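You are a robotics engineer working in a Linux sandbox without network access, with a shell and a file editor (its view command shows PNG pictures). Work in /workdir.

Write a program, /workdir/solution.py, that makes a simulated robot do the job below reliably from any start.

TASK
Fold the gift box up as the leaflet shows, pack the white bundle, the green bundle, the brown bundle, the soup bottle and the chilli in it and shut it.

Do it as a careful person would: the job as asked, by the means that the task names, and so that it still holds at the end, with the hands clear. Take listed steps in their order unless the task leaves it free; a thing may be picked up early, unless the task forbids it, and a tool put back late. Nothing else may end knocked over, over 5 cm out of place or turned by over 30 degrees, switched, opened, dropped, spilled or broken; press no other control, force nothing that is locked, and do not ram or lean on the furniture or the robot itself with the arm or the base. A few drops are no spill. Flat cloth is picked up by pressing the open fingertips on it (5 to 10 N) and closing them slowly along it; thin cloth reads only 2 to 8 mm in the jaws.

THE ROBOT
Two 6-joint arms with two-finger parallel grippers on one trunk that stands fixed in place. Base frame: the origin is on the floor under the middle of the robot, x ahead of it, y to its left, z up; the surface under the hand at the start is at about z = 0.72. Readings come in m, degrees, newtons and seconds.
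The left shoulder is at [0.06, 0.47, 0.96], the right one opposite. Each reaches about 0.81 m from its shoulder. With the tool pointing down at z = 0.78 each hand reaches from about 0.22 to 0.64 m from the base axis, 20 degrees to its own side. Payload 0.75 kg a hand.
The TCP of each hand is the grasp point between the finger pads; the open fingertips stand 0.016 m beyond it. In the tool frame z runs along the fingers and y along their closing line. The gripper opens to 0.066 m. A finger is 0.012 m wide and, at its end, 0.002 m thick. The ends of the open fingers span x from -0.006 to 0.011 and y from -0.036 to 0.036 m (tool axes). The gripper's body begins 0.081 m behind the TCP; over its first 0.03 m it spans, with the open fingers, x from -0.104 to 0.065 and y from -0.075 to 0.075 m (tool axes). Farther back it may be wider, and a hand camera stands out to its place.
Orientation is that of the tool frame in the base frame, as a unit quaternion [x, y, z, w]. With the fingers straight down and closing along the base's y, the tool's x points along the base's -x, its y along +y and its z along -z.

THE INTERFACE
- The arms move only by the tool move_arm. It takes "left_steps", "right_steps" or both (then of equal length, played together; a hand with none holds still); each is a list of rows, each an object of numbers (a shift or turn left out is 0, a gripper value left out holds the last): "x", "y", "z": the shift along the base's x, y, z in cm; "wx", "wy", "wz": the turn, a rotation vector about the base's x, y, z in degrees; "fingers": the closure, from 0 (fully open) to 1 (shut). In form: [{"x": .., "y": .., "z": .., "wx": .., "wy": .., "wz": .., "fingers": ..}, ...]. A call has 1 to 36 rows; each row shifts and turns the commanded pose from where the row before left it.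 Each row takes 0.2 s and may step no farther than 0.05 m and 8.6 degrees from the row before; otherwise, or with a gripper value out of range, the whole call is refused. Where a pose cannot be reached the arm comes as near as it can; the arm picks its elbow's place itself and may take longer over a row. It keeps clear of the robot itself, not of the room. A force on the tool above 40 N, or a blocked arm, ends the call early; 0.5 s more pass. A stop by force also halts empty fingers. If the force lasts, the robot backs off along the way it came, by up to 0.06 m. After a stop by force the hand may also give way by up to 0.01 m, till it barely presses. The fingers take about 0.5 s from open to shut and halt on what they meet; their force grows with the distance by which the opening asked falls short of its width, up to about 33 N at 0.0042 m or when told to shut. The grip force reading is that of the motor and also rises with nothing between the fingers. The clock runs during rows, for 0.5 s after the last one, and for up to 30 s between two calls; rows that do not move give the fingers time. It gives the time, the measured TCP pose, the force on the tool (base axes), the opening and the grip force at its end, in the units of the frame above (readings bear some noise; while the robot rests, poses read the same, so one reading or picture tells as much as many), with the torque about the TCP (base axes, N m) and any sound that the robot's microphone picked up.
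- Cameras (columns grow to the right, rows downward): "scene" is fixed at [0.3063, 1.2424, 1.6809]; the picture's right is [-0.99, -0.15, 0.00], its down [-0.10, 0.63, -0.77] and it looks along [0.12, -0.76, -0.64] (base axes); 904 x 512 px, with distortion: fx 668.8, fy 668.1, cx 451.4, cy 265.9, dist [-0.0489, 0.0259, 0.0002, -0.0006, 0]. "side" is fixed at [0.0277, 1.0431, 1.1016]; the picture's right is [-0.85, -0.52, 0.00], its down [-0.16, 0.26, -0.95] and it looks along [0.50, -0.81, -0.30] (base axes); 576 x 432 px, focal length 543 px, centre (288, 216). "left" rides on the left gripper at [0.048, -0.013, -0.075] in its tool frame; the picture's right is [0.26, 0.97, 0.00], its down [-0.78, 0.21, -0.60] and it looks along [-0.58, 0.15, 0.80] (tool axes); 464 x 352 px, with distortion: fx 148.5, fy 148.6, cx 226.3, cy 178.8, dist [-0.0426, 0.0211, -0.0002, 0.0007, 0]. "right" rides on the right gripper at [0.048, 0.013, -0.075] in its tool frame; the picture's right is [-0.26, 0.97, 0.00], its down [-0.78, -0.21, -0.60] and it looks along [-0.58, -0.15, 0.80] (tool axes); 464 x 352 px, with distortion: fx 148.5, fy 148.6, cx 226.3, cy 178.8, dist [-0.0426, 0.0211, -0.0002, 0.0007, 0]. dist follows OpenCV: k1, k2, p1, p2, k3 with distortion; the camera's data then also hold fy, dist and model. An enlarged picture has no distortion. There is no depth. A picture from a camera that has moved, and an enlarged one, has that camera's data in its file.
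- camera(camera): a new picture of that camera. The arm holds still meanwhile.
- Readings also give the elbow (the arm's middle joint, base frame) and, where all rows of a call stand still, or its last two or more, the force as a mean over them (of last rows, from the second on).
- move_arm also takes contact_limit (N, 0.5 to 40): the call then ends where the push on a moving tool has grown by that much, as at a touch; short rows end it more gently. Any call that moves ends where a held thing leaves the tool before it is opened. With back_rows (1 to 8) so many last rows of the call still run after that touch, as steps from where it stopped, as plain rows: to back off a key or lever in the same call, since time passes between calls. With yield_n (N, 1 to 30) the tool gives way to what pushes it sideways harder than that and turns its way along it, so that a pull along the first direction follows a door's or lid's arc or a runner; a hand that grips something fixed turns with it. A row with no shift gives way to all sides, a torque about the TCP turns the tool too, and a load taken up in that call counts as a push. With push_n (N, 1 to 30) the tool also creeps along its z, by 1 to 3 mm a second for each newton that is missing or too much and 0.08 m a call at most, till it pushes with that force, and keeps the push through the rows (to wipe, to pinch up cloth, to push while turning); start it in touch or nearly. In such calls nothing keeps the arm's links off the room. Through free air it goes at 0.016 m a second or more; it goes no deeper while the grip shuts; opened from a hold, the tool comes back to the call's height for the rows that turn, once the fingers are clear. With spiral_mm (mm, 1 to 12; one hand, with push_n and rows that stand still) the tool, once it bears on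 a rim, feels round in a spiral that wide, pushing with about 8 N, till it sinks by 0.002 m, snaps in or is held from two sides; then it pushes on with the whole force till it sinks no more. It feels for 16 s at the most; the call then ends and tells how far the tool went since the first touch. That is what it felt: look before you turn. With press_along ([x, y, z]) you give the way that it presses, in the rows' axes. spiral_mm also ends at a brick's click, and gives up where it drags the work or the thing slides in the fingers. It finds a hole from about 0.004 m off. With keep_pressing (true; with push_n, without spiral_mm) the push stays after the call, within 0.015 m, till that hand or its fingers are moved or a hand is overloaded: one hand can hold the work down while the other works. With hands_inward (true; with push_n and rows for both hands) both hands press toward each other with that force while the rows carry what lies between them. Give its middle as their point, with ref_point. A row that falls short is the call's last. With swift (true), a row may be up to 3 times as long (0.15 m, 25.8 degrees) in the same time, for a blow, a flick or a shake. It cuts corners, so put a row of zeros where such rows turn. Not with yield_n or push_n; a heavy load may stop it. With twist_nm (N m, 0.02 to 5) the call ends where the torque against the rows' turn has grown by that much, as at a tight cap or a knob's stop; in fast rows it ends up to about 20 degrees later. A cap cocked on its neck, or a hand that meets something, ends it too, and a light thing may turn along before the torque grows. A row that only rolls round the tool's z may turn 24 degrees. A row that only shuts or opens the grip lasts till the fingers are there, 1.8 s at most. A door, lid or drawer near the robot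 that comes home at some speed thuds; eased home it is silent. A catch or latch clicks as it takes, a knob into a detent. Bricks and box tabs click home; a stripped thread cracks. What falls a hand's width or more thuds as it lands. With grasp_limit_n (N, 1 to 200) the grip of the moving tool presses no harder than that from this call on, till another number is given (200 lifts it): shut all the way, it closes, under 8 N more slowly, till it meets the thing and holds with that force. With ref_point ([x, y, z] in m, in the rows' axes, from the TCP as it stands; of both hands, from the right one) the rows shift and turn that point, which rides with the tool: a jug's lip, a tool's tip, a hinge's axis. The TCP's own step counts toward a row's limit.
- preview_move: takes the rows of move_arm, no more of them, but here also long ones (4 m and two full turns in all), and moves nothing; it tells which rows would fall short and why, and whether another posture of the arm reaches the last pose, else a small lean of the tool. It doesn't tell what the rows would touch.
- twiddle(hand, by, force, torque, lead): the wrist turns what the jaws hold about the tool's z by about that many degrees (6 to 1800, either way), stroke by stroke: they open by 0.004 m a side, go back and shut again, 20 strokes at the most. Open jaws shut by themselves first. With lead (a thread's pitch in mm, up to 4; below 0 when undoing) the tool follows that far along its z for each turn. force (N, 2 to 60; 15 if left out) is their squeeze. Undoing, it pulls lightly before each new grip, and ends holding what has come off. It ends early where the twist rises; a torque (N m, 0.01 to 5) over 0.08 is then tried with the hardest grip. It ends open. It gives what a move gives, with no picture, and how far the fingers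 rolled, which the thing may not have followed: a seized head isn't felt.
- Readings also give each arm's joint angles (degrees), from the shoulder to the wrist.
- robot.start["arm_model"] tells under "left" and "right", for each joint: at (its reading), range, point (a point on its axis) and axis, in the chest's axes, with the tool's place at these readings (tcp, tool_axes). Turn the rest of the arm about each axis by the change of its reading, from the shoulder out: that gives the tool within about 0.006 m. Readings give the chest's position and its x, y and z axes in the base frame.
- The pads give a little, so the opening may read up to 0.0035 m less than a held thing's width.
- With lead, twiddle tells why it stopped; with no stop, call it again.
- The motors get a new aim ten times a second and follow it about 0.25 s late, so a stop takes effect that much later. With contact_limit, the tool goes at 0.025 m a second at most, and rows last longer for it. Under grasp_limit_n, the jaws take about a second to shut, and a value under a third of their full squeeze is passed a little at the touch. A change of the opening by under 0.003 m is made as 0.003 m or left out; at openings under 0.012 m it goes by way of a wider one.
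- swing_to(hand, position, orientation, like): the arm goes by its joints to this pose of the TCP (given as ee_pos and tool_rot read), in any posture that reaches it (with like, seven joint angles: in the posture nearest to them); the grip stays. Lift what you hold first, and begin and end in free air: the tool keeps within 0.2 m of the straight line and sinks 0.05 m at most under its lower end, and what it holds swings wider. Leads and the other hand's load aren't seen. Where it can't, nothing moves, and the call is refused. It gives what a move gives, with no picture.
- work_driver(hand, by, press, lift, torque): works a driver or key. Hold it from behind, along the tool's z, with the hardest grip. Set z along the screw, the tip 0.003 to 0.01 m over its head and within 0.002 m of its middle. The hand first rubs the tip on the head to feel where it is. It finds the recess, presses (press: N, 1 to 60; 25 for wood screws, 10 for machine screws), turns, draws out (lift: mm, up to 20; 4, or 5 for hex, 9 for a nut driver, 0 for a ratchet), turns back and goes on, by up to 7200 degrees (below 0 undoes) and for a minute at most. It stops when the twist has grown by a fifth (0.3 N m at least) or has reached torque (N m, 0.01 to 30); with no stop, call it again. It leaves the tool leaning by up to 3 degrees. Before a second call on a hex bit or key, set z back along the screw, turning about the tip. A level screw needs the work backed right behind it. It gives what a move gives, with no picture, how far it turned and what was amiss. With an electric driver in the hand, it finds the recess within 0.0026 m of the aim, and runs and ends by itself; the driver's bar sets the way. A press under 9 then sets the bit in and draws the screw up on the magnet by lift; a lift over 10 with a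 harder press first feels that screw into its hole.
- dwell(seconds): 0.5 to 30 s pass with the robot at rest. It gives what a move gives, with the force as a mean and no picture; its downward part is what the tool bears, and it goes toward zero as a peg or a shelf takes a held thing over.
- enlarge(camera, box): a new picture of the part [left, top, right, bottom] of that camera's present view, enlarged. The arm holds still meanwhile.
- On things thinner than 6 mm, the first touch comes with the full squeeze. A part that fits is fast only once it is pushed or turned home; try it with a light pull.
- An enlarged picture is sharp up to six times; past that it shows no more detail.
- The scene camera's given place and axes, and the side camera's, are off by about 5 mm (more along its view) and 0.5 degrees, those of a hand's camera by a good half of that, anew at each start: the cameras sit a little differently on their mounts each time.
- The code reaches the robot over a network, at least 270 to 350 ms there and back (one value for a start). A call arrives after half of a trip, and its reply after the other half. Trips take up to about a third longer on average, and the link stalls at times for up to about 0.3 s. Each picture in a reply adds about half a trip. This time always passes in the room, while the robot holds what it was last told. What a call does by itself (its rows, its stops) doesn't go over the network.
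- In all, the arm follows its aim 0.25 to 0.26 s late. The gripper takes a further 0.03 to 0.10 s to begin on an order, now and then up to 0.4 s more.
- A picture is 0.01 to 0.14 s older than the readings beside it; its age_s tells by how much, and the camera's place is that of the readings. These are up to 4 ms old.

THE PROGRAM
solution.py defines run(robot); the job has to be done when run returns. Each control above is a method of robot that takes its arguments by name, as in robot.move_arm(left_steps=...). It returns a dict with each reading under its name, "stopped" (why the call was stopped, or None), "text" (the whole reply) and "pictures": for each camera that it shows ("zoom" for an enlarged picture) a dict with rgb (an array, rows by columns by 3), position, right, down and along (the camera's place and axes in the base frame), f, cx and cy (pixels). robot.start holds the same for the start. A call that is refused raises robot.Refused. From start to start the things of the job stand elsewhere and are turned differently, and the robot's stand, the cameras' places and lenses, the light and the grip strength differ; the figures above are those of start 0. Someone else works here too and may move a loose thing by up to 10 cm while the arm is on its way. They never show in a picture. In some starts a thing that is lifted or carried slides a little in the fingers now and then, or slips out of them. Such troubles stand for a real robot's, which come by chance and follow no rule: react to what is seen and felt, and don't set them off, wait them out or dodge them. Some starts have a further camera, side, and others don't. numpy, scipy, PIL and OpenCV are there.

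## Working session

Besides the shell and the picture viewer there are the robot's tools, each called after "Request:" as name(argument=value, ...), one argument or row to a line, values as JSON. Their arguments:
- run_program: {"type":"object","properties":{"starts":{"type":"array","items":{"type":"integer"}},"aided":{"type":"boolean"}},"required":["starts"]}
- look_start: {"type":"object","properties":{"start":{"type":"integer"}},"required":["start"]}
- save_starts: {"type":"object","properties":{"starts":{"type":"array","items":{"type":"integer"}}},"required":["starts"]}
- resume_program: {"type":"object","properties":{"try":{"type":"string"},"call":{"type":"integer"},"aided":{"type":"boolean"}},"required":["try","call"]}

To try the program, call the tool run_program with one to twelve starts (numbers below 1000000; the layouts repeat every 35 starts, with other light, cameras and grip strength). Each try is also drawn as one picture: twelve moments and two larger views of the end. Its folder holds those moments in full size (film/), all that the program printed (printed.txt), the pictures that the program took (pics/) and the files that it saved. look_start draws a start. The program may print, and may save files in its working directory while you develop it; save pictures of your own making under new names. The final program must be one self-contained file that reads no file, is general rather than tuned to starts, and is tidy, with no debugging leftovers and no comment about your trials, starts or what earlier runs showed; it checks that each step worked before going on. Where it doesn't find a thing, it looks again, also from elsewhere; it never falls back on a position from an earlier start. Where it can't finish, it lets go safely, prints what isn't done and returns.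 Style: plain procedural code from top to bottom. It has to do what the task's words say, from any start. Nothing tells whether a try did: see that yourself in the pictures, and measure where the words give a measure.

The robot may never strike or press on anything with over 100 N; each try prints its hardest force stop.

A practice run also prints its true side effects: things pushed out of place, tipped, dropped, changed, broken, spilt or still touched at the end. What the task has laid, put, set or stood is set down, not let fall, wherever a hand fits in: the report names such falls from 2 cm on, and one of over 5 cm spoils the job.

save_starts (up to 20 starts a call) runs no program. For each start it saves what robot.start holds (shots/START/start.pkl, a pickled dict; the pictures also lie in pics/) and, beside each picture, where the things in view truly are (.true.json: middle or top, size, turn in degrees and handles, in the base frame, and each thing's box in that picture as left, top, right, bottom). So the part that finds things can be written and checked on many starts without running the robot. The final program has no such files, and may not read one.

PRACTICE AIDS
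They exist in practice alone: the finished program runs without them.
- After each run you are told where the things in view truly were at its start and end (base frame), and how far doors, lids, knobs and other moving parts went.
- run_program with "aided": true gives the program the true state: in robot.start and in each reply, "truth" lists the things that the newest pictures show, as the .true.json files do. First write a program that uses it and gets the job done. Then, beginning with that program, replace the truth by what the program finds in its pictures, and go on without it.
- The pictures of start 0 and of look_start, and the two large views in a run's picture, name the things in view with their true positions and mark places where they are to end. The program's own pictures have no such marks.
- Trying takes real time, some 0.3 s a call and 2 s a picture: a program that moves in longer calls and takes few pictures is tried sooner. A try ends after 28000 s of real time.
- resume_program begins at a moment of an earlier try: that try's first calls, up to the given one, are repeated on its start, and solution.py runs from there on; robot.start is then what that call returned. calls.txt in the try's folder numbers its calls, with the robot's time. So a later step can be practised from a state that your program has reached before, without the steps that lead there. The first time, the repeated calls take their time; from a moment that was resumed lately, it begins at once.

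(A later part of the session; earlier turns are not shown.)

```bash
cd /workdir/src && cat e_fold.py; cp ../solution.py ../tmp/final_091.py; rm -rf ../tmp/src_091; mkdir ../tmp/src_091; cp [a-e]_*.py ../tmp/src_091/
```

```text
# ------------------------------------------------------------------------------------------ folding

# Where the box lies for each part of the work, so that both arms reach what they have to:
# x, y, yaw and how far the yaw may be off. A standoff is added to x once an arm has come too near the trunk.
SIDES_STATION = (398, 85, 5, 2.5)
PRYING_STATION = (405, 145, 5, 9)
FRONT_STATION = (385, -25, 0, 2)
LID_STATION = (402, -62, 0, 2.5)


def hold(hand, spot, R, width, force=20):
    """Press the fingertips on flat card."""
    hover(hand, (*spot, 120), R, OPEN)
    move(hand, at((*spot, 70), R, width), at((*spot, 15), R))
    work(hand, at((*spot, 3), R), step=3)
    press(hand, force)
    require(finger(hand)[2] < 16, f"the {hand} hand did not get down to the card")


def drag(hand, poses, pull):
    """Pull the box through these poses (x, y, yaw) under the pressing fingertips, and let go."""
    point, R = finger(hand), tip_pose(hand, joints(hand))[1]
    for pose in poses + poses[-1:]:
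        state["box"].update(zip(POSE, pose))
        start, end = tip_pose(hand, joints(hand))[0], at(point, R)["p"]
        push = pull * (end - start) / max(4, length(end - start)) - 14 * UP
        work(hand, over(start, R, push=push), over(end, R, push=push), step=12)
    press(hand, 0)
    rise(hand, 120)


def slide(station):
    """Drag the box to a station by its floor, and turn it by its lid while the other hand pins the floor."""
    x, y, yaw, tolerance = state["station"] = station
    pin, leans = np.array([0, -25, 0]), (20, -np.interp(y, [50, 145], [20, 42]))
    for slack in np.linspace(1, 1.5, 10):
        left, right = (box_frame()[0].T @ pointing(90, 0, lean) for lean in leans)
        hover("left", (0, 25, 120), left, OPEN)
        (axes, origin), turn = box_frame(), yaw - state["box"]["yaw"]
        way = np.array([x + state["standoff"], y, 0]) + rz(yaw) @ pin - origin - axes @ pin
        if length(way) < 5 * slack and abs(turn) < tolerance * slack:
            return
        if length(way) > 12 or abs(turn) < tolerance * slack:
            hold("left", (0, 25), left, 0, 14)
            drag("left", [(*(origin + way)[:2], state["box"]["yaw"])], 3.5)
            continue
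        spot = np.clip(2.5 * state["box"]["yaw"], -80, 80), 265
        swing("left", at((*spot, 120), pointing(-90)))
        hold("right", pin[:2], right, 0, 7)
        hold("left", spot, pointing(-90), 0, 14)
        axes, origin = box_frame()
        drag("left", [(*(origin + axes @ pin - rz(angle) @ pin)[:2], angle)
                      for angle in state["box"]["yaw"] + turn * np.array([0.6, 1.2])], 5)
        rise("right", 120)
        rest("right")
    raise Trouble("the box can't be slid into place")


def crease(name, along):
    """A point of a panel's crease on the table, the way out from it and the panel's depth."""
    panel = PANELS[name]
    out = np.cross(UP, panel["axis"])
    hinge = panel["hinge"] + np.abs(panel["axis"]) * along
    return hinge, out, ((panel["outline"] - hinge[:2]) @ out[:2]).max()


def pry(hand, name, along, heading):
    """Lift a flat panel's edge: one finger stands on the crease, the other rocks the edge up.

    First the hand leans outward till the inner finger slips, which shows that the outer one is on the table.
    """
    if state["box"].get(name, 0) > 8:
        return
    hinge, out, depth = crease(name, along)
    inner = -np.sign(pointing(heading)[:, 1] @ out) / 2
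    width, point = depth + 11, hinge - 6.5 * out

    def leaning(angle):
        return pointing(heading, *(angle * out[:2]))

    for lean, force in ((3, 12), (2.5, 12), (1.5, 11), (3.5, 12), (0.5, 12), (3, 14), (2, 10), (4.5, 12)):
        R, y = leaning(lean), inner * width
        hover(hand, point + 100 * UP, R, width, y)
        move(hand, at(point + 25 * UP, R, y=y))
        move(hand, at(point + 10 * UP, R, y=y), step=8)
        work(hand, at(point + 3 * UP, R, y=y), step=2)
        press(hand, 20, y)
        grip(hand, 0, force)
        gripped, pivot = opening(hand), finger(hand, inner * opening(hand))
        while opening(hand) > max(gripped - 1.5, depth - 2) and lean < 8:
            lean += 0.5
            work(hand, at(pivot, leaning(lean), y=inner * gripped, push=-21 * UP))
        y = inner * opening(hand)
        pivot = finger(hand, y)
        if -9 < opening(hand) - depth < 9:
            rocking = *np.arange(lean, -1.2, -0.4), -36
            work(hand, *[at(pivot, leaning(angle), y=y, push=-21 * UP) for angle in rocking], turn=3)
            if opening(hand) > depth - 12:
                R = leaning(-36)
                move(hand, at(pivot, R, width, y, push=-10 * UP), at(pivot + 8 * UP, R, y=y),
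                     at(pivot + 80 * UP, leaning(-15), y=y))
                state["box"][name] = 16
                return
        press(hand, 0)
        rise(hand, 100)
        rest("right")
        slide(state["station"])
    raise Trouble(f"the {name} panel can't be lifted off the table")


def push_over(hand, name, along, R, end, force=0, seconds=0):
    """Hook a finger under a pried panel, push it over to the angle end, press it there and let go."""
    hinge, out, depth = crease(name, along)
    y = OPEN / 2 * np.sign(R[:, 1] @ out)
    start = state["box"][name]

    def ray(angle):
        return out * np.cos(np.radians(angle)) + UP * np.sin(np.radians(angle))

    def behind(angle):
        reach, below = np.interp(angle, [60, 100], [depth, depth - 9]), np.interp(angle, [60, 100], [16, 0])
        point = hinge + reach * ray(angle) + (HALF_CARD - below) * UP - HALF_CARD * ray(angle + 90)
        return np.maximum(point, [-np.inf, -np.inf, 3])

    outside = hinge + out * (depth * ray(start) @ out + 8)
    move(hand, at(outside + 80 * UP, R, OPEN, y))
    move(hand, at(outside + max(5, behind(start)[2]) * UP, R, y=y), step=15)
    work(hand, *[at(behind(angle), R, y=y, push=2.5 * ray(max(angle, 60) + 90))
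                 for angle in np.linspace(start, end, 12)], step=6)
    if force:
        work(hand, at(behind(end + 8), R, y=y, push=(2.5 + 0.1 * force) * ray(end + 90) - 0.9 * force * UP))
    if seconds:
        wait(seconds)
    clear = behind(0.5 * end) + 5 * out
    move(hand, *[at(point, R, y=y) for point in (behind(110), behind(90), clear, clear + 60 * UP)], step=12)


def fold_up(name, along, R, wanted, overfolds):
    """Overfold a pried panel with the left hand until it stays at the wanted angle or beyond."""
    hinge, out, _ = crease(name, along)
    above = hinge - 25 * out + 130 * UP
    hover("left", above, R, OPEN)
    for overfold in overfolds:
        if state["box"][name] < wanted:
            push_over("left", name, along, R, *overfold)
            state["box"][name] = wanted + 5
            state["box"].update({ear: -40 for ear, panel in PANELS.items() if panel["parent"] == name})
            hover("left", above, R, OPEN)
    require(state["box"][name] > wanted - 4, f"the {name} does not stay up")


def twist_ear(hand, name, heading):
    """Take an ear of a standing side by its faces and turn it in, well past the right angle."""
    hinge = PANELS[name]["hinge"]
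    s, t = np.sign(hinge[:2])

    def on_ear(angle, height=36):
        turn = rz(s * t * angle)
        return hinge + turn @ [0, t * 36, height], turn @ pointing(heading)

    for _ in range(3):
        if state["box"][name] > 60:
            return
        hover(hand, *on_ear(-12, 110), OPEN)
        move(hand, at(*on_ear(-12, 80)), at(*on_ear(-12)), step=15)
        grip(hand, 0, 25)
        held = 0.7 < opening(hand) < 8
        if held:
            work(hand, *[at(*on_ear(angle)) for angle in np.linspace(-12, 160, 25)], turn=8)
            held = opening(hand) > 0.7
            work(hand, *[at(*on_ear(angle)) for angle in np.linspace(160, 88, 10)], turn=8)
        grip(hand, 30)
        rise(hand, 110)
        if held:
            state["box"][name] = 83
    require(state["box"][name] > 60, f"the {name} can't be turned in")


def measure_arms():
    slide(SIDES_STATION)
    rest("left")
    calibrate(NEAR_STANDS)


def pry_sides():
    slide(PRYING_STATION)
    pry("left", "far side", 45, -90)
    pry("left", "near side", 0, -90)


def raise_sides_and_back_ears():
    slide(SIDES_STATION)
    rest("left")
    hold("right", (15, -70), pointing(-90, 0, -30), 20)
    for end, along in (("near", 20), ("far", 40)):
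        if state["box"].get(end + " back ear", 0) < 60:
            overfolds = (140, 20, 15), (142, 21, 30), (144, 21, 30)
            fold_up(end + " side", along, pointing(90, 0, 10), 89, overfolds)
    twist_ear("left", "far back ear", -90)
    twist_ear("left", "near back ear", 90)
    rise("right", 110)
    rest("right")


def turn_front_ears_in():
    slide(FRONT_STATION)
    hold("left", (25, 30), pointing(90, 7, 28), 40)
    twist_ear("right", "far front ear", 90)
    twist_ear("right", "near front ear", -90)
    rise("left", 130)


# ---------------------------------------------------------------------------------- the front wall

FRONT_U = 60  # where along the front wall the right hand works
WALL_TOP = 57


def front_ray(angle):
    return rx(-angle) @ [0, -1, 0]


def lift_front_wall():
    """Get the shut fingers under the front wall and push it upright."""
    R, foot = pointing(0, 0, -42), np.array([FRONT_U, -81.5, HALF_CARD])
    hover("right", (FRONT_U, -150, 110), pointing(60, 0, -15), OPEN)
    move("right", at((FRONT_U, -207, 90), R, 0))
    move("right", at((FRONT_U, -207, 60), R), at((FRONT_U, -207, 5), R), step=15)
    move("right", at((FRONT_U, -188, 4), R), step=5)
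    work("right", *[at(foot + np.interp(a, [0, 60], [104, 90]) * front_ray(a), R,
                       push=1.5 * front_ray(max(a, 45) + 90)) for a in np.linspace(5, 88, 16)], step=10)
    state["box"].update(front=50, top=20, inner=20)


def pinch_walls(z, width, force, lifts):
    """Pinch both walls at the height z. Tells whether they came together.

    The tabs scrape over the floor, so the hand lifts a little and rocks till the pinch gets them through.
    """
    R = pointing(0, 6)
    work("right", at((FRONT_U, -84, z), R, width, -width / 2, push=-force * UP), step=2)
    middle = FRONT_U, -79, finger("right")[2]
    work("right", at(middle - UP, R, 10), step=2)
    grip("right", 0)
    for lift, lean in itertools.product(lifts, (0, -8)):
        if opening("right") > 11:
            work("right", at(middle, pointing(0, 6, lean), push=lift * UP))
            wait(3)
    work("right", at(middle, R))
    return 7 < opening("right") < 12


def roll_inner_wall():
    """Open the fingers to push the inner wall over the ears and down, then pinch it to the front wall."""
    def lowered(z):
        share, width = np.interp(z, [20, 55], [0, 1]), np.interp(z, [30, 55], [41, 50])
        return at((FRONT_U, -43, z), pointing(0, 6 - 6 * share, -25 * share), width, width / 2, push=-4 * UP)

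    R, top = pointing(0, 0, -25), np.array([FRONT_U, -81.5, 54.7])
    sweep = [at(top + 35 * front_ray(a), R, 52, 26, a / 60 * front_ray(a + 90)) for a in range(110, 180, 11)]
    work("right", at(top + 35 * front_ray(95), R, 0, push=1.5 * front_ray(190)), *sweep, lowered(52), step=6)
    work("right", lowered(42), lowered(30), step=4)
    closed = pinch_walls(16, 28, 2, (2, 4)) or pinch_walls(3, 31, 4, (2, 4, 0, 3, 5, 0, 6, 0))
    require(closed, "the inner wall did not fold down")


def hold_wall_top(hand, u, v, R, force):
    """Press the shut fingertips on the narrow top of the front wall."""
    for spot in ((u, v), (u, v - 3), (u, v + 3), (u, v)):
        rise(hand, 110)
        hover(hand, (*spot, 110), R, OPEN)
        move(hand, at((*spot, 85), R, 0), at((*spot, 68), R), step=10)
        work(hand, at((*spot, WALL_TOP - 1), R), at((*spot, WALL_TOP - 3), R, push=-4 * UP), step=3)
        if finger(hand)[2] > WALL_TOP - 4:
            return press(hand, force)
    raise Trouble("the top of the front wall can't be felt")


def lock_front_wall():
    """Press on the top of the double wall and ease the pinch, till the tabs click home."""
    state["fixed"] = ("front", "top", "inner", "far side", "near side", "far front ear", "near front ear")
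    state["box"].update(dict.fromkeys(state["fixed"], 90))
    aside = pointing(75, -20, 14)
    rise("left", 110)
    swing("left", at((-68, -20, 120), aside))
    hold_wall_top("left", -68, -79, aside, 10)
    for force in (20, 24, 28):
        grip("right", 0, 3)
        press("left", force)
        grip("right", 13, 3)
        if state["clicks"] >= 2:
            break
        press("left", 6)
        grip("right", 0)
    rise("left", 110)
    grip("right", 30)
    rise("right", 110)
    if state["clicks"] < 2:
        state["fixed"] = ()
        state["box"].update(front=55, top=50, inner=55)
        raise Trouble("the tabs did not click home")


def fold_front_wall():
    pry("right", "inner", 0, 0)
    hold("left", (0, 25), pointing(90, 0, 28), 40)
    lift_front_wall()
    roll_inner_wall()
    lock_front_wall()


# ----------------------------------------------------------------------------------------- the lid

def raise_wings_and_flap():
    """The wings must stand square to pass inside the walls; the flap's spring is to hold the lid shut."""
    rest("right")
    slide(LID_STATION)
    pry("left", "far wing", 240, -90)
    pry("left", "near wing", 240, -90)
    pry("left", "flap", 0, 0)
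    rest("left")
    hold("right", (-40, 175), pointing(-90, 0, -30), 0)
    for name in ("near wing", "far wing"):
        fold_up(name, 250, pointing(90, 0, 10), 88, [(168, 5), (168, 12, 5), (168, 18, 15)])
    fold_up("flap", 60, pointing(0), 49, [(116,), (125,), (135,)])
    rise("right", 130)
    rest("left")


LID_PANELS = ("back", "lid", "flap", "far wing", "near wing")
BEHIND_BACK = 84.3  # v of a fingertip that touches the upright back wall


def on_lid(back, lid, along, above=0):
    """A point of the lid, at these angles of the back wall's and the lid's creases."""
    return np.array([0, 81.5, HALF_CARD]) + rx(back) @ ([0, 53.2, 0] + rx(lid) @ [0, along, above])


def on_flap(back, lid, flap, along, above=0):
    return on_lid(back, lid, 153.1) + rx(back + lid + flap) @ [0, along, above]


def raise_lid():
    """Pull the lid up by its flap, keeping it taut so that the bend goes into the back wall's crease."""
    def by_flap(back, along=22, taut=False):
        lean = max(34 - back, -11)
        pull = taut * rx(back) @ [0, np.interp(back, [0, 60], [3, 7]), 1]
        return at(on_flap(back, 0, 90 - back - lean, along) + [-50, 0, 0], pointing(0, 0, lean), push=pull)

    hold("right", (-50, 12), pointing(0, 0, -20), 0, 22)
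    start = state["box"].get("back", 0)
    swing("left", dict(by_flap(start, 110), width=42))
    move("left", by_flap(start, 80), by_flap(start))
    grip("left", 0, 25)
    for back in np.linspace(start, 74, 4)[1:]:
        work("left", *[by_flap(angle, taut=True) for angle in np.linspace(start, back, 6)], step=15)
        require(0.7 < opening("left") < 8, "the lid's flap is not in the fingers")
        state["loose"], state["box"]["back"], start = LID_PANELS, 0.55 * (back - 20), back
    wait(15)
    work("left", *map(by_flap, np.linspace(74, 32, 8)), step=15)
    grip("left", 55)
    move("left", by_flap(32, 100))
    rest("left")
    rise("right", 130)


def astride(lid, push, v=BEHIND_BACK, z=45):
    """The left hand with one fingertip behind the back wall, at v and z, and the other on the lid."""
    R = pointing(0, 0, 92.7 - 0.9 * lid)
    return at([0, v, z] - OPEN * R[:, 1], R, OPEN, -OPEN / 2, push)


def felt_lid():
    """The lid's angle, from the left finger that bears on it."""
    upper, lower = finger("left", -OPEN / 2), finger("left", OPEN / 2)
    return 89.5 - np.degrees(np.arctan2(upper[2] - WALL_TOP, lower[1] - 2 - upper[1]))


def lower_lid(lid, down, ahead):
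    """Rock the left hand till the lid has this angle, pressing harder while it lags. Gives that force."""
    work("left", astride(lid, (0, -ahead, -down)), turn=3)
    while felt_lid() < lid - 2.5 and down < 13:
        down += 2
        work("left", astride(lid, (0, -ahead, -down)))
    return down


def push_lid_over():
    """Hold the box by its front wall, get under the lid and push it up and half over the box."""
    R, low = pointing(0, 0, -36), pointing(0, 0, 68)
    hold_wall_top("right", 0, -81, R, 18)
    if length(box_frame()[1][:2] - LID_STATION[:2]) > 30:
        drag("right", [(*LID_STATION[:2], state["box"]["yaw"])], 4)
        hold_wall_top("right", 0, -81, R, 18)
    swing("left", at((0, 380, 130), pointing(0, 0, 30), 0))
    move("left", at((0, 350, 50), low), at((0, 250, 50), low))
    work("left", at((0, 229, 86), low), at((0, 179, 141), low, OPEN, -OPEN / 2),
         astride(27, (0, -1, 0), 165, 42), astride(27, (0, -2, 0), 110, 42), astride(27, (0, -3, -1), z=38),
         step=12)
    require(finger("left", OPEN / 2)[1] < BEHIND_BACK + 12, "the back wall did not come up")
    lower_lid(54, 2, 2)
    require(felt_lid() > 49, "the lid's wings did not go in")
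    lower_lid(54, 2, 0)
    press("right", 0)
    move("right", at((0, -85, 66), R), at((0, -160, 90), R))


def tuck_flap():
    """Lower the lid step by step, while the right hand bends the flap in past the front wall."""
    R, force = pointing(0, 0, -35), 2

    def bending(lid, flap, force):
        point = on_flap(89, lid, flap, np.interp(lid, [70, 80], [28, 19]), -3)
        point[1] += np.clip(finger("left", OPEN / 2)[1] - BEHIND_BACK, -3, 6)
        return at(point, R, push=(0, force, 0))

    def bend(*aims):
        work("right", *aims, step=5)
        return np.clip(force + 0.4 * (in_box_frame(aims[-1]["p"]) - finger("right"))[1], 1, 7)

    lower_lid(62, 2, 0)
    move("right", at((0, -160, 170), R), bending(55, 0, 0))
    force = bend(*[bending(62, flap, force * (flap > 70)) for flap in np.linspace(0, 110, 12)])
    for flap in (110, 119, 128):
        down = lower_lid(62, 2, force / 2)
        for lid in range(62, 81, 3):
            force = bend(bending(min(lid, felt_lid() + 5), flap, force))
            down = lower_lid(lid, down, force / 2)
            if felt_lid() < lid - 3.5:
                break
        else:
            work("right", at((0, -88, 68), R), step=4)
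            move("right", at((0, -150, 120), R))
            return
    raise Trouble("the lid's flap does not pass the front wall")


def lid_is_down():
    """Whether, seen from the front, the lid's red print begins right behind the front wall."""
    swing("right", at((0, -170, 170), pointing(90, 0, 10), OPEN))
    view = take_view("right")
    axes, origin = box_frame()
    band = origin + table_grid((-70, -58), (70, -52), 2, WALL_TOP) @ axes.T
    return sample(tones(view)["red"], project(view, band)).mean() > 0.3


def shut_lid():
    push_lid_over()
    tuck_flap()
    lower_lid(93, 4, 0)
    require(felt_lid() > 88, "the lid does not go down")
    rise("left", 120)
    rest("left")
    wait(10)
    require(lid_is_down(), "the lid does not stay down")
    rest("right")


# ----------------------------------------------------------------------------------------- the job

def let_go():
    """Stop pushing, open the fingers and take the hands away, the one that holds the box down last."""
    for hand in sorted(HANDS, key=lambda hand: length(state[hand]["load"][:3])):
        try:
            start_afresh(hand)
            press(hand, 0)
            grip(hand, min(OPEN, opening(hand) + 15))
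            rise(hand, 130)
            rest(hand)
        except (Trouble, state["robot"].Refused) as trouble:
            print(f"The {hand} hand could not be taken away: {trouble}.")


def look_around():
    rest("right")
    calibrate(FAR_STANDS)


def pack_things():
    for name in THINGS:
        if name not in state["packed"]:
            bring(name, pack=True)
            state["packed"].append(name)


# A step that goes wrong is begun again; it leaves out what is done already.
STEPS = [look_around, clear_table, measure_arms, pry_sides, raise_sides_and_back_ears, clear_table,
         turn_front_ears_in, fold_front_wall, raise_wings_and_flap, raise_lid, pack_things, shut_lid]


def begin(robot):
    state.clear()
    state.update(robot=robot, reply=robot.start, clicks=0, rounds=[], searches=0, standoff=0, things={},
                 packed=[], fixed=(), loose=(), box=dict(zip(POSE, SIDES_STATION)))
    for hand in HANDS:
        state[hand] = dict(errors=np.zeros(16), width=opening(hand))
        start_afresh(hand)


def attempt(step):
    """Tells whether the step worked."""
    try:
        step()
    except (Trouble, state["robot"].Refused) as trouble:
        print(f"Trouble: {trouble}.")
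        let_go()
        return False
    return True


def run(robot):
    begin(robot)
    for number, step in enumerate(STEPS):
        if not any(attempt(step) for _ in range(3)):
            print("Not done: " + ", ".join(left.__name__.replace("_", " ") for left in STEPS[number:]))
            return
    print("The box is folded, packed and shut.")
```

Request:
run_program(
  starts=[10510,14030,15001,16002,17004,18008,19009,20018,21012,22006,23010,24011],
)

```text
start 10510: the program ran to its end; ended at 2127 s after 905 calls; force stops 1, the hardest at 43 N; side effects: none; picture: runs/093_start10510/film.png
truly, at the start (base frame, m): gift box middle [0.427, 0.309, 0.721], turned 25.0 degrees; white bundle middle [0.28, -0.221, 0.73], turned 15.0 degrees; gift box inside top [0.426, 0.31, 0.723], turned 25.0 degrees; green bundle middle [0.405, 0.035, 0.73], turned 3.0 degrees; brown bundle middle [0.552, 0.058, 0.73], turned -78.0 degrees; soup bottle middle [0.384, -0.113, 0.732], turned -160.0 degrees; chilli middle [0.536, -0.145, 0.733], turned 108.0 degrees; gift box left front ear middle [0.357, 0.157, 0.721], turned to -0.0 degrees (shut 90.0, open 0.0); gift box left side middle [0.311, 0.254, 0.721], turned to 0.0 degrees (shut 90.0, open 0.0); gift box front wall middle [0.473, 0.211, 0.721], turned to -0.0 degrees (shut 90.0, open 0.0); gift box wall top middle [0.486, 0.184, 0.721], turned to -0.0 degrees (shut 90.0, open 0.0); gift box inner wall middle [0.498, 0.157, 0.721], turned to -0.0 degrees (shut 90.0, open 0.0); gift box left back ear middle [0.265, 0.351, 0.721], turned to 0.0 degrees (shut 90.0, open 0.0); gift box back wall middle [0.38, 0.407, 0.721], turned to -0.0 degrees (shut 90.0, open 0.0); gift box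 right front ear middle [0.588, 0.266, 0.721], turned to -0.0 degrees (shut 90.0, open 0.0); gift box right side middle [0.542, 0.363, 0.721], turned to 0.0 degrees (shut 90.0, open 0.0)
truly, at the end (base frame, m): gift box middle [0.406, -0.064, 0.721], turned 5.0 degrees; white bundle middle [0.409, -0.11, 0.733], turned -175.0 degrees; gift box inside top [0.406, -0.062, 0.723], turned 5.0 degrees; green bundle middle [0.408, -0.08, 0.733], turned -174.0 degrees; brown bundle middle [0.408, -0.05, 0.733], turned 6.0 degrees; soup bottle middle [0.427, -0.012, 0.735], turned 6.0 degrees; chilli middle [0.348, -0.02, 0.736], turned 172.0 degrees; gift box wall top middle [0.414, -0.142, 0.775], turned to 76.7 degrees (shut 90.0, open 0.0); gift box left front ear middle [0.342, -0.149, 0.748], turned to 89.6 degrees (shut 90.0, open 0.0); gift box front wall middle [0.414, -0.145, 0.748], turned to 89.6 degrees (shut 90.0, open 0.0); gift box lid flap middle [0.413, -0.134, 0.756], turned to 88.6 degrees (shut 90.0, open 0.0); gift box inner wall middle [0.413, -0.138, 0.75], turned to 102.4 degrees (shut 90.0, open 0.0); gift box right front ear middle [0.486, -0.135, 0.748], turned to 89.6 degrees (shut 90.0, open 0.0); gift box lid middle [0.405, -0.057, 0.776], turned to 91.0 degrees (shut 90.0, open 0.0); gift box left lid wing middle [0.31, -0.07, 0.756], turned to 92.8 degrees (shut 90.0, open 0.0); gift box left side middle [0.305, -0.074, 0.748], turned to 89.5 degrees (shut 90.0, open 0.0)
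truly, parts that move: gift box left front ear turns from 90 (shut) to 0 (open) degrees: -0 at the start, -65.4 to 154.9 on the way, 89.6 at the end; gift box left side turns from 90 (shut) to 0 (open) degrees: 0 at the start, 0 to 156.8 on the way, 89.5 at the end; gift box front wall turns from 90 (shut) to 0 (open) degrees: -0 at the start, -0.1 to 90.5 on the way, 89.6 at the end; gift box wall top turns from 90 (shut) to 0 (open) degrees: -0 at the start, -0.1 to 97.9 on the way, 76.7 at the end; gift box inner wall turns from 90 (shut) to 0 (open) degrees: -0 at the start, -0 to 109.4 on the way, 102.4 at the end; gift box left back ear turns from 90 (shut) to 0 (open) degrees: 0 at the start, -65.4 to 157.3 on the way, 89.5 at the end; gift box back wall turns from 90 (shut) to 0 (open) degrees: -0 at the start, -1.5 to 90.5 on the way, 87.5 at the end; gift box right front ear turns from 90 (shut) to 0 (open) degrees: -0 at the start, -77 to 152.9 on the way, 89.6 at the end
Trouble: the left arm was stopped on its way.
The box is folded, packed and shut.

start 14030: the program ran to its end; ended at 2122 s after 898 calls; force stops 1, the hardest at 42 N; side effects: none; picture: runs/093_start14030/film.png
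truly, at the start (base frame, m): gift box middle [0.344, 0.232, 0.721], turned -7.0 degrees; white bundle middle [0.494, -0.122, 0.73], turned -1.0 degrees; gift box inside top [0.344, 0.234, 0.723], turned -7.0 degrees; green bundle middle [0.324, -0.028, 0.73], turned -11.0 degrees; brown bundle middle [0.228, -0.24, 0.73], turned -76.0 degrees; soup bottle middle [0.453, -0.254, 0.732], turned 150.0 degrees; chilli middle [0.573, -0.056, 0.733], turned 136.0 degrees; gift box front wall middle [0.33, 0.125, 0.721], turned to -0.0 degrees (shut 90.0, open 0.0); gift box right side middle [0.471, 0.216, 0.721], turned to 0.0 degrees (shut 90.0, open 0.0); gift box wall top middle [0.326, 0.095, 0.721], turned to -0.0 degrees (shut 90.0, open 0.0); gift box right front ear middle [0.457, 0.11, 0.721], turned to -0.0 degrees (shut 90.0, open 0.0); gift box inner wall middle [0.322, 0.066, 0.721], turned to -0.0 degrees (shut 90.0, open 0.0); gift box back wall middle [0.357, 0.34, 0.721], turned to -0.0 degrees (shut 90.0, open 0.0); gift box left side middle [0.216, 0.249, 0.721], turned to 0.0 degrees (shut 90.0, open 0.0); gift box right back ear middle [0.484, 0.323, 0.721], turned to 0.0 degrees (shut 90.0, open 0.0); gift box left front ear middle [0.203, 0.142, 0.721], turned to -0.0 degrees (shut 90.0, open 0.0)
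truly, at the end (base frame, m): gift box middle [0.412, -0.066, 0.721], turned 6.0 degrees; white bundle middle [0.424, -0.111, 0.733], turned -172.0 degrees; gift box inside top [0.412, -0.064, 0.723], turned 6.0 degrees; green bundle middle [0.414, -0.086, 0.733], turned 8.0 degrees; brown bundle middle [0.407, -0.054, 0.733], turned 7.0 degrees; soup bottle middle [0.434, -0.013, 0.735], turned -174.0 degrees; chilli middle [0.351, -0.018, 0.736], turned 111.0 degrees; gift box wall top middle [0.421, -0.144, 0.775], turned to 78.8 degrees (shut 90.0, open 0.0); gift box left front ear middle [0.349, -0.152, 0.748], turned to 89.6 degrees (shut 90.0, open 0.0); gift box front wall middle [0.421, -0.147, 0.748], turned to 89.6 degrees (shut 90.0, open 0.0); gift box inner wall middle [0.42, -0.14, 0.75], turned to 100.3 degrees (shut 90.0, open 0.0); gift box lid flap middle [0.42, -0.137, 0.746], turned to 88.0 degrees (shut 90.0, open 0.0); gift box right front ear middle [0.493, -0.135, 0.748], turned to 89.6 degrees (shut 90.0, open 0.0); gift box lid middle [0.411, -0.061, 0.771], turned to 92.3 degrees (shut 90.0, open 0.0); gift box left lid wing middle [0.316, -0.074, 0.751], turned to 91.4 degrees (shut 90.0, open 0.0); gift box left side middle [0.311, -0.077, 0.748], turned to 89.5 degrees (shut 90.0, open 0.0)
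truly, parts that move: gift box front wall turns from 90 (shut) to 0 (open) degrees: -0 at the start, -0.1 to 90.5 on the way, 89.6 at the end; gift box right side turns from 90 (shut) to 0 (open) degrees: 0 at the start, 0 to 160.4 on the way, 89.5 at the end; gift box wall top turns from 90 (shut) to 0 (open) degrees: -0 at the start, -0.2 to 97.8 on the way, 78.8 at the end; gift box right front ear turns from 90 (shut) to 0 (open) degrees: -0 at the start, -76.8 to 152.9 on the way, 89.6 at the end; gift box inner wall turns from 90 (shut) to 0 (open) degrees: -0 at the start, -0 to 109.3 on the way, 100.3 at the end; gift box back wall turns from 90 (shut) to 0 (open) degrees: -0 at the start, -2.1 to 90.3 on the way, 90.2 at the end; gift box left side turns from 90 (shut) to 0 (open) degrees: 0 at the start, 0 to 157.2 on the way, 89.5 at the end; gift box right back ear turns from 90 (shut) to 0 (open) degrees: 0 at the start, -76.7 to 156.1 on the way, 90 at the end
Trouble: the left arm was stopped on its way.
The box is folded, packed and shut.

start 15001: the program ran to its end; ended at 1794 s after 752 calls; force stops 0; side effects: none; picture: runs/093_start15001/film.png
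truly, at the start (base frame, m): gift box middle [0.402, 0.144, 0.721], turned 0.0 degrees; white bundle middle [0.465, -0.148, 0.73], turned -171.0 degrees; gift box inside top [0.402, 0.146, 0.723], turned 0.0 degrees; green bundle middle [0.522, -0.049, 0.73], turned -162.0 degrees; brown bundle middle [0.437, -0.222, 0.73], turned -4.0 degrees; soup bottle middle [0.492, -0.289, 0.732], turned -177.0 degrees; chilli middle [0.613, -0.29, 0.733], turned 24.0 degrees; gift box front wall middle [0.402, 0.036, 0.721], turned to -0.0 degrees (shut 90.0, open 0.0); gift box wall top middle [0.402, 0.006, 0.721], turned to -0.0 degrees (shut 90.0, open 0.0); gift box left front ear middle [0.274, 0.037, 0.722], turned to -0.0 degrees (shut 90.0, open 0.0); gift box inner wall middle [0.402, -0.024, 0.721], turned to 0.0 degrees (shut 90.0, open 0.0); gift box left side middle [0.274, 0.144, 0.721], turned to -0.0 degrees (shut 90.0, open 0.0); gift box right front ear middle [0.53, 0.036, 0.721], turned to -0.0 degrees (shut 90.0, open 0.0); gift box right side middle [0.53, 0.144, 0.721], turned to 0.0 degrees (shut 90.0, open 0.0); gift box back wall middle [0.403, 0.252, 0.721], turned to -0.0 degrees (shut 90.0, open 0.0); gift box left back ear middle [0.275, 0.252, 0.721], turned to 0.0 degrees (shut 90.0, open 0.0)
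truly, at the end (base frame, m): gift box middle [0.409, -0.06, 0.721], turned 0.0 degrees; white bundle middle [0.412, -0.111, 0.734], turned 0.0 degrees; gift box inside top [0.409, -0.058, 0.723], turned 0.0 degrees; green bundle middle [0.407, -0.076, 0.733], turned 179.0 degrees; brown bundle middle [0.407, -0.046, 0.733], turned 0.0 degrees; soup bottle middle [0.435, -0.01, 0.735], turned 1.0 degrees; chilli middle [0.356, -0.008, 0.736], turned 56.0 degrees; gift box wall top middle [0.409, -0.139, 0.775], turned to 78.9 degrees (shut 90.0, open 0.0); gift box left front ear middle [0.337, -0.139, 0.748], turned to 89.6 degrees (shut 90.0, open 0.0); gift box front wall middle [0.409, -0.142, 0.748], turned to 89.6 degrees (shut 90.0, open 0.0); gift box lid flap middle [0.409, -0.13, 0.756], turned to 88.5 degrees (shut 90.0, open 0.0); gift box inner wall middle [0.409, -0.135, 0.75], turned to 100.2 degrees (shut 90.0, open 0.0); gift box right front ear middle [0.481, -0.138, 0.748], turned to 89.6 degrees (shut 90.0, open 0.0); gift box lid middle [0.409, -0.053, 0.776], turned to 91.1 degrees (shut 90.0, open 0.0); gift box left lid wing middle [0.313, -0.057, 0.756], turned to 92.8 degrees (shut 90.0, open 0.0); gift box left side middle [0.307, -0.06, 0.748], turned to 89.4 degrees (shut 90.0, open 0.0)
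truly, parts that move: gift box front wall turns from 90 (shut) to 0 (open) degrees: -0 at the start, -0.2 to 90.5 on the way, 89.6 at the end; gift box wall top turns from 90 (shut) to 0 (open) degrees: -0 at the start, -0.2 to 97.8 on the way, 78.9 at the end; gift box left front ear turns from 90 (shut) to 0 (open) degrees: -0 at the start, -67.8 to 160.5 on the way, 89.6 at the end; gift box inner wall turns from 90 (shut) to 0 (open) degrees: 0 at the start, 0 to 109.3 on the way, 100.2 at the end; gift box left side turns from 90 (shut) to 0 (open) degrees: -0 at the start, -0 to 157.6 on the way, 89.4 at the end; gift box right front ear turns from 90 (shut) to 0 (open) degrees: -0 at the start, -76.7 to 155 on the way, 89.6 at the end; gift box right side turns from 90 (shut) to 0 (open) degrees: 0 at the start, 0 to 160.4 on the way, 89.3 at the end; gift box back wall turns from 90 (shut) to 0 (open) degrees: -0 at the start, -0.3 to 90.5 on the way, 87.5 at the end
The box is folded, packed and shut.

start 16002: the program ran to its end; ended at 1835 s after 734 calls; force stops 3, the hardest at 45 N; side effects: none; picture: runs/093_start16002/film.png
truly, at the start (base frame, m): gift box middle [0.378, 0.171, 0.721], turned -6.0 degrees; white bundle middle [0.377, -0.069, 0.73], turned -6.0 degrees; gift box inside top [0.378, 0.173, 0.723], turned -6.0 degrees; green bundle middle [0.509, -0.294, 0.73], turned 177.0 degrees; brown bundle middle [0.586, -0.085, 0.73], turned -17.0 degrees; soup bottle middle [0.607, -0.234, 0.732], turned 180.0 degrees; chilli middle [0.43, -0.197, 0.733], turned -16.0 degrees; gift box front wall middle [0.366, 0.064, 0.721], turned to -0.0 degrees (shut 90.0, open 0.0); gift box wall top middle [0.363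, 0.034, 0.721], turned to -0.0 degrees (shut 90.0, open 0.0); gift box right side middle [0.505, 0.158, 0.721], turned to 0.0 degrees (shut 90.0, open 0.0); gift box back wall middle [0.389, 0.279, 0.721], turned to -0.0 degrees (shut 90.0, open 0.0); gift box right front ear middle [0.494, 0.051, 0.721], turned to -0.0 degrees (shut 90.0, open 0.0); gift box inner wall middle [0.36, 0.005, 0.721], turned to -0.0 degrees (shut 90.0, open 0.0); gift box left side middle [0.25, 0.185, 0.721], turned to -0.0 degrees (shut 90.0, open 0.0); gift box left front ear middle [0.239, 0.078, 0.721], turned to -0.0 degrees (shut 90.0, open 0.0); gift box right back ear middle [0.516, 0.265, 0.721], turned to 0.0 degrees (shut 90.0, open 0.0)
truly, at the end (base frame, m): gift box middle [0.414, -0.174, 0.722], turned 4.0 degrees; white bundle middle [0.431, -0.543, 0.73], turned -90.0 degrees; gift box inside top [0.414, -0.172, 0.724], turned 4.0 degrees; green bundle middle [0.37, -0.547, 0.73], turned 90.0 degrees; brown bundle middle [0.534, -0.47, 0.73], turned -44.0 degrees; soup bottle middle [0.492, -0.547, 0.732], turned -90.0 degrees; chilli middle [0.311, -0.547, 0.733], turned -46.0 degrees; gift box wall top middle [0.419, -0.253, 0.775], turned to 80.6 degrees (shut 90.0, open 0.0); gift box left front ear middle [0.347, -0.257, 0.748], turned to 89.6 degrees (shut 90.0, open 0.0); gift box front wall middle [0.42, -0.256, 0.748], turned to 89.5 degrees (shut 90.0, open 0.0); gift box inner wall middle [0.419, -0.249, 0.75], turned to 98.5 degrees (shut 90.0, open 0.0); gift box left side middle [0.313, -0.181, 0.749], turned to 90.0 degrees (shut 90.0, open 0.0); gift box right front ear middle [0.492, -0.247, 0.749], turned to 89.9 degrees (shut 90.0, open 0.0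); gift box right side middle [0.516, -0.167, 0.749], turned to 88.6 degrees (shut 90.0, open 0.0); gift box left back ear middle [0.336, -0.097, 0.749], turned to 82.9 degrees (shut 90.0, open 0.0); gift box lid flap middle [0.395, 0.11, 0.8], turned to 45.7 degrees (shut 90.0, open 0.0)
truly, parts that move: gift box front wall turns from 90 (shut) to 0 (open) degrees: -0 at the start, -0.1 to 90.5 on the way, 89.5 at the end; gift box wall top turns from 90 (shut) to 0 (open) degrees: -0 at the start, -0.2 to 97.7 on the way, 80.6 at the end; gift box right side turns from 90 (shut) to 0 (open) degrees: 0 at the start, 0 to 160.5 on the way, 88.6 at the end; gift box back wall turns from 90 (shut) to 0 (open) degrees: -0 at the start, -2.1 to 14 on the way, -2.1 at the end; gift box right front ear turns from 90 (shut) to 0 (open) degrees: -0 at the start, -77.1 to 152.6 on the way, 89.9 at the end; gift box inner wall turns from 90 (shut) to 0 (open) degrees: -0 at the start, -0 to 109.1 on the way, 98.5 at the end; gift box left side turns from 90 (shut) to 0 (open) degrees: -0 at the start, -0 to 158.1 on the way, 90 at the end; gift box left front ear turns from 90 (shut) to 0 (open) degrees: -0 at the start, -69.4 to 159.8 on the way, 89.6 at the end
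Trouble: the left arm was stopped on its way.
Trouble: the left arm was stopped on its way.
Trouble: the left arm was stopped on its way.
Not done: raise lid, pack things, shut lid

start 17004: the program ran to its end; ended at 2021 s after 846 calls; force stops 1, the hardest at 41 N; side effects: none; picture: runs/093_start17004/film.png
truly, at the start (base frame, m): gift box middle [0.355, 0.148, 0.721], turned -4.0 degrees; white bundle middle [0.316, -0.141, 0.73], turned 9.0 degrees; gift box inside top [0.355, 0.15, 0.723], turned -4.0 degrees; green bundle middle [0.349, -0.242, 0.73], turned 11.0 degrees; brown bundle middle [0.575, -0.209, 0.73], turned 90.0 degrees; soup bottle middle [0.493, -0.243, 0.732], turned 51.0 degrees; chilli middle [0.635, -0.222, 0.733], turned 76.0 degrees; gift box front wall middle [0.347, 0.04, 0.721], turned to -0.0 degrees (shut 90.0, open 0.0); gift box right front ear middle [0.475, 0.031, 0.721], turned to -0.0 degrees (shut 90.0, open 0.0); gift box wall top middle [0.345, 0.01, 0.721], turned to -0.0 degrees (shut 90.0, open 0.0); gift box right side middle [0.483, 0.138, 0.721], turned to 0.0 degrees (shut 90.0, open 0.0); gift box inner wall middle [0.343, -0.019, 0.721], turned to -0.0 degrees (shut 90.0, open 0.0); gift box back wall middle [0.364, 0.256, 0.721], turned to -0.0 degrees (shut 90.0, open 0.0); gift box right back ear middle [0.491, 0.245, 0.721], turned to 0.0 degrees (shut 90.0, open 0.0); gift box left front ear middle [0.219, 0.05, 0.721], turned to -0.0 degrees (shut 90.0, open 0.0); gift box left side middle [0.228, 0.158, 0.721], turned to 0.0 degrees (shut 90.0, open 0.0)
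truly, at the end (base frame, m): gift box middle [0.398, -0.056, 0.721], turned -1.0 degrees; white bundle middle [0.398, -0.103, 0.734], turned 178.0 degrees; gift box inside top [0.398, -0.054, 0.723], turned -1.0 degrees; green bundle middle [0.397, -0.077, 0.734], turned 180.0 degrees; brown bundle middle [0.399, -0.041, 0.733], turned 179.0 degrees; soup bottle middle [0.429, -0.005, 0.735], turned 179.0 degrees; chilli middle [0.346, -0.008, 0.736], turned -135.0 degrees; gift box wall top middle [0.397, -0.134, 0.775], turned to 77.1 degrees (shut 90.0, open 0.0); gift box front wall middle [0.397, -0.138, 0.748], turned to 89.6 degrees (shut 90.0, open 0.0); gift box left front ear middle [0.325, -0.133, 0.748], turned to 89.6 degrees (shut 90.0, open 0.0); gift box inner wall middle [0.397, -0.131, 0.75], turned to 101.9 degrees (shut 90.0, open 0.0); gift box lid flap middle [0.397, -0.127, 0.746], turned to 87.1 degrees (shut 90.0, open 0.0); gift box right front ear middle [0.469, -0.136, 0.748], turned to 89.6 degrees (shut 90.0, open 0.0); gift box lid middle [0.399, -0.05, 0.771], turned to 93.0 degrees (shut 90.0, open 0.0); gift box left side middle [0.297, -0.054, 0.748], turned to 89.7 degrees (shut 90.0, open 0.0); gift box left lid wing middle [0.302, -0.051, 0.751], turned to 92.1 degrees (shut 90.0, open 0.0)
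truly, parts that move: gift box front wall turns from 90 (shut) to 0 (open) degrees: -0 at the start, -0.9 to 90.5 on the way, 89.6 at the end; gift box right front ear turns from 90 (shut) to 0 (open) degrees: -0 at the start, -77.7 to 152.3 on the way, 89.6 at the end; gift box wall top turns from 90 (shut) to 0 (open) degrees: -0 at the start, -1.5 to 97.7 on the way, 77.1 at the end; gift box right side turns from 90 (shut) to 0 (open) degrees: 0 at the start, 0 to 160.7 on the way, 89.5 at the end; gift box inner wall turns from 90 (shut) to 0 (open) degrees: -0 at the start, -0 to 109.3 on the way, 101.9 at the end; gift box back wall turns from 90 (shut) to 0 (open) degrees: -0 at the start, -0.7 to 90.5 on the way, 89.5 at the end; gift box right back ear turns from 90 (shut) to 0 (open) degrees: 0 at the start, -77.7 to 154.8 on the way, 89.6 at the end; gift box left front ear turns from 90 (shut) to 0 (open) degrees: -0 at the start, -59.8 to 154.6 on the way, 89.6 at the end
Trouble: the left arm was stopped on its way.
The box is folded, packed and shut.

start 18008: the program ran to its end; ended at 1915 s after 823 calls; force stops 0; side effects: none; picture: runs/093_start18008/film.png
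truly, at the start (base frame, m): gift box middle [0.366, 0.159, 0.721], turned 23.0 degrees; white bundle middle [0.544, -0.19, 0.73], turned 97.0 degrees; gift box inside top [0.365, 0.16, 0.723], turned 23.0 degrees; green bundle middle [0.352, -0.169, 0.73], turned -40.0 degrees; brown bundle middle [0.381, -0.38, 0.73], turned 87.0 degrees; soup bottle middle [0.466, -0.219, 0.732], turned -100.0 degrees; chilli middle [0.521, -0.347, 0.733], turned -7.0 degrees; gift box front wall middle [0.409, 0.059, 0.721], turned to -0.0 degrees (shut 90.0, open 0.0); gift box left front ear middle [0.291, 0.009, 0.721], turned to -0.0 degrees (shut 90.0, open 0.0); gift box wall top middle [0.42, 0.032, 0.721], turned to -0.0 degrees (shut 90.0, open 0.0); gift box inner wall middle [0.432, 0.005, 0.721], turned to -0.0 degrees (shut 90.0, open 0.0); gift box left side middle [0.248, 0.108, 0.721], turned to 0.0 degrees (shut 90.0, open 0.0); gift box right front ear middle [0.526, 0.11, 0.721], turned to -0.0 degrees (shut 90.0, open 0.0); gift box back wall middle [0.324, 0.258, 0.721], turned to -0.0 degrees (shut 90.0, open 0.0); gift box left back ear middle [0.206, 0.207, 0.721], turned to 0.0 degrees (shut 90.0, open 0.0); gift box right side middle [0.484, 0.209, 0.721], turned to 0.0 degrees (shut 90.0, open 0.0)
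truly, at the end (base frame, m): gift box middle [0.4, -0.066, 0.721], turned -1.0 degrees; white bundle middle [0.398, -0.114, 0.733], turned 179.0 degrees; gift box inside top [0.4, -0.065, 0.723], turned -1.0 degrees; green bundle middle [0.397, -0.085, 0.733], turned -1.0 degrees; brown bundle middle [0.4, -0.053, 0.733], turned -1.0 degrees; soup bottle middle [0.428, -0.017, 0.735], turned -2.0 degrees; chilli middle [0.35, -0.019, 0.736], turned 53.0 degrees; gift box wall top middle [0.399, -0.145, 0.775], turned to 76.3 degrees (shut 90.0, open 0.0); gift box front wall middle [0.398, -0.148, 0.748], turned to 89.6 degrees (shut 90.0, open 0.0); gift box inner wall middle [0.399, -0.141, 0.75], turned to 102.7 degrees (shut 90.0, open 0.0); gift box lid flap middle [0.399, -0.137, 0.754], turned to 87.9 degrees (shut 90.0, open 0.0); gift box left front ear middle [0.326, -0.144, 0.748], turned to 89.6 degrees (shut 90.0, open 0.0); gift box right front ear middle [0.471, -0.146, 0.748], turned to 89.6 degrees (shut 90.0, open 0.0); gift box lid middle [0.4, -0.059, 0.775], turned to 91.8 degrees (shut 90.0, open 0.0); gift box left lid wing middle [0.304, -0.061, 0.755], turned to 92.7 degrees (shut 90.0, open 0.0); gift box left side middle [0.298, -0.065, 0.748], turned to 89.6 degrees (shut 90.0, open 0.0)
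truly, parts that move: gift box front wall turns from 90 (shut) to 0 (open) degrees: -0 at the start, -0.1 to 90.5 on the way, 89.6 at the end; gift box left front ear turns from 90 (shut) to 0 (open) degrees: -0 at the start, -69.7 to 155.9 on the way, 89.6 at the end; gift box wall top turns from 90 (shut) to 0 (open) degrees: -0 at the start, -0.4 to 97.1 on the way, 76.3 at the end; gift box inner wall turns from 90 (shut) to 0 (open) degrees: -0 at the start, -0.2 to 109.9 on the way, 102.7 at the end; gift box left side turns from 90 (shut) to 0 (open) degrees: 0 at the start, 0 to 158.2 on the way, 89.6 at the end; gift box right front ear turns from 90 (shut) to 0 (open) degrees: -0 at the start, -76.7 to 155.1 on the way, 89.6 at the end; gift box back wall turns from 90 (shut) to 0 (open) degrees: -0 at the start, -1.1 to 90.5 on the way, 87.6 at the end; gift box left back ear turns from 90 (shut) to 0 (open) degrees: 0 at the start, -69.7 to 158.8 on the way, 89.5 at the end
The box is folded, packed and shut.

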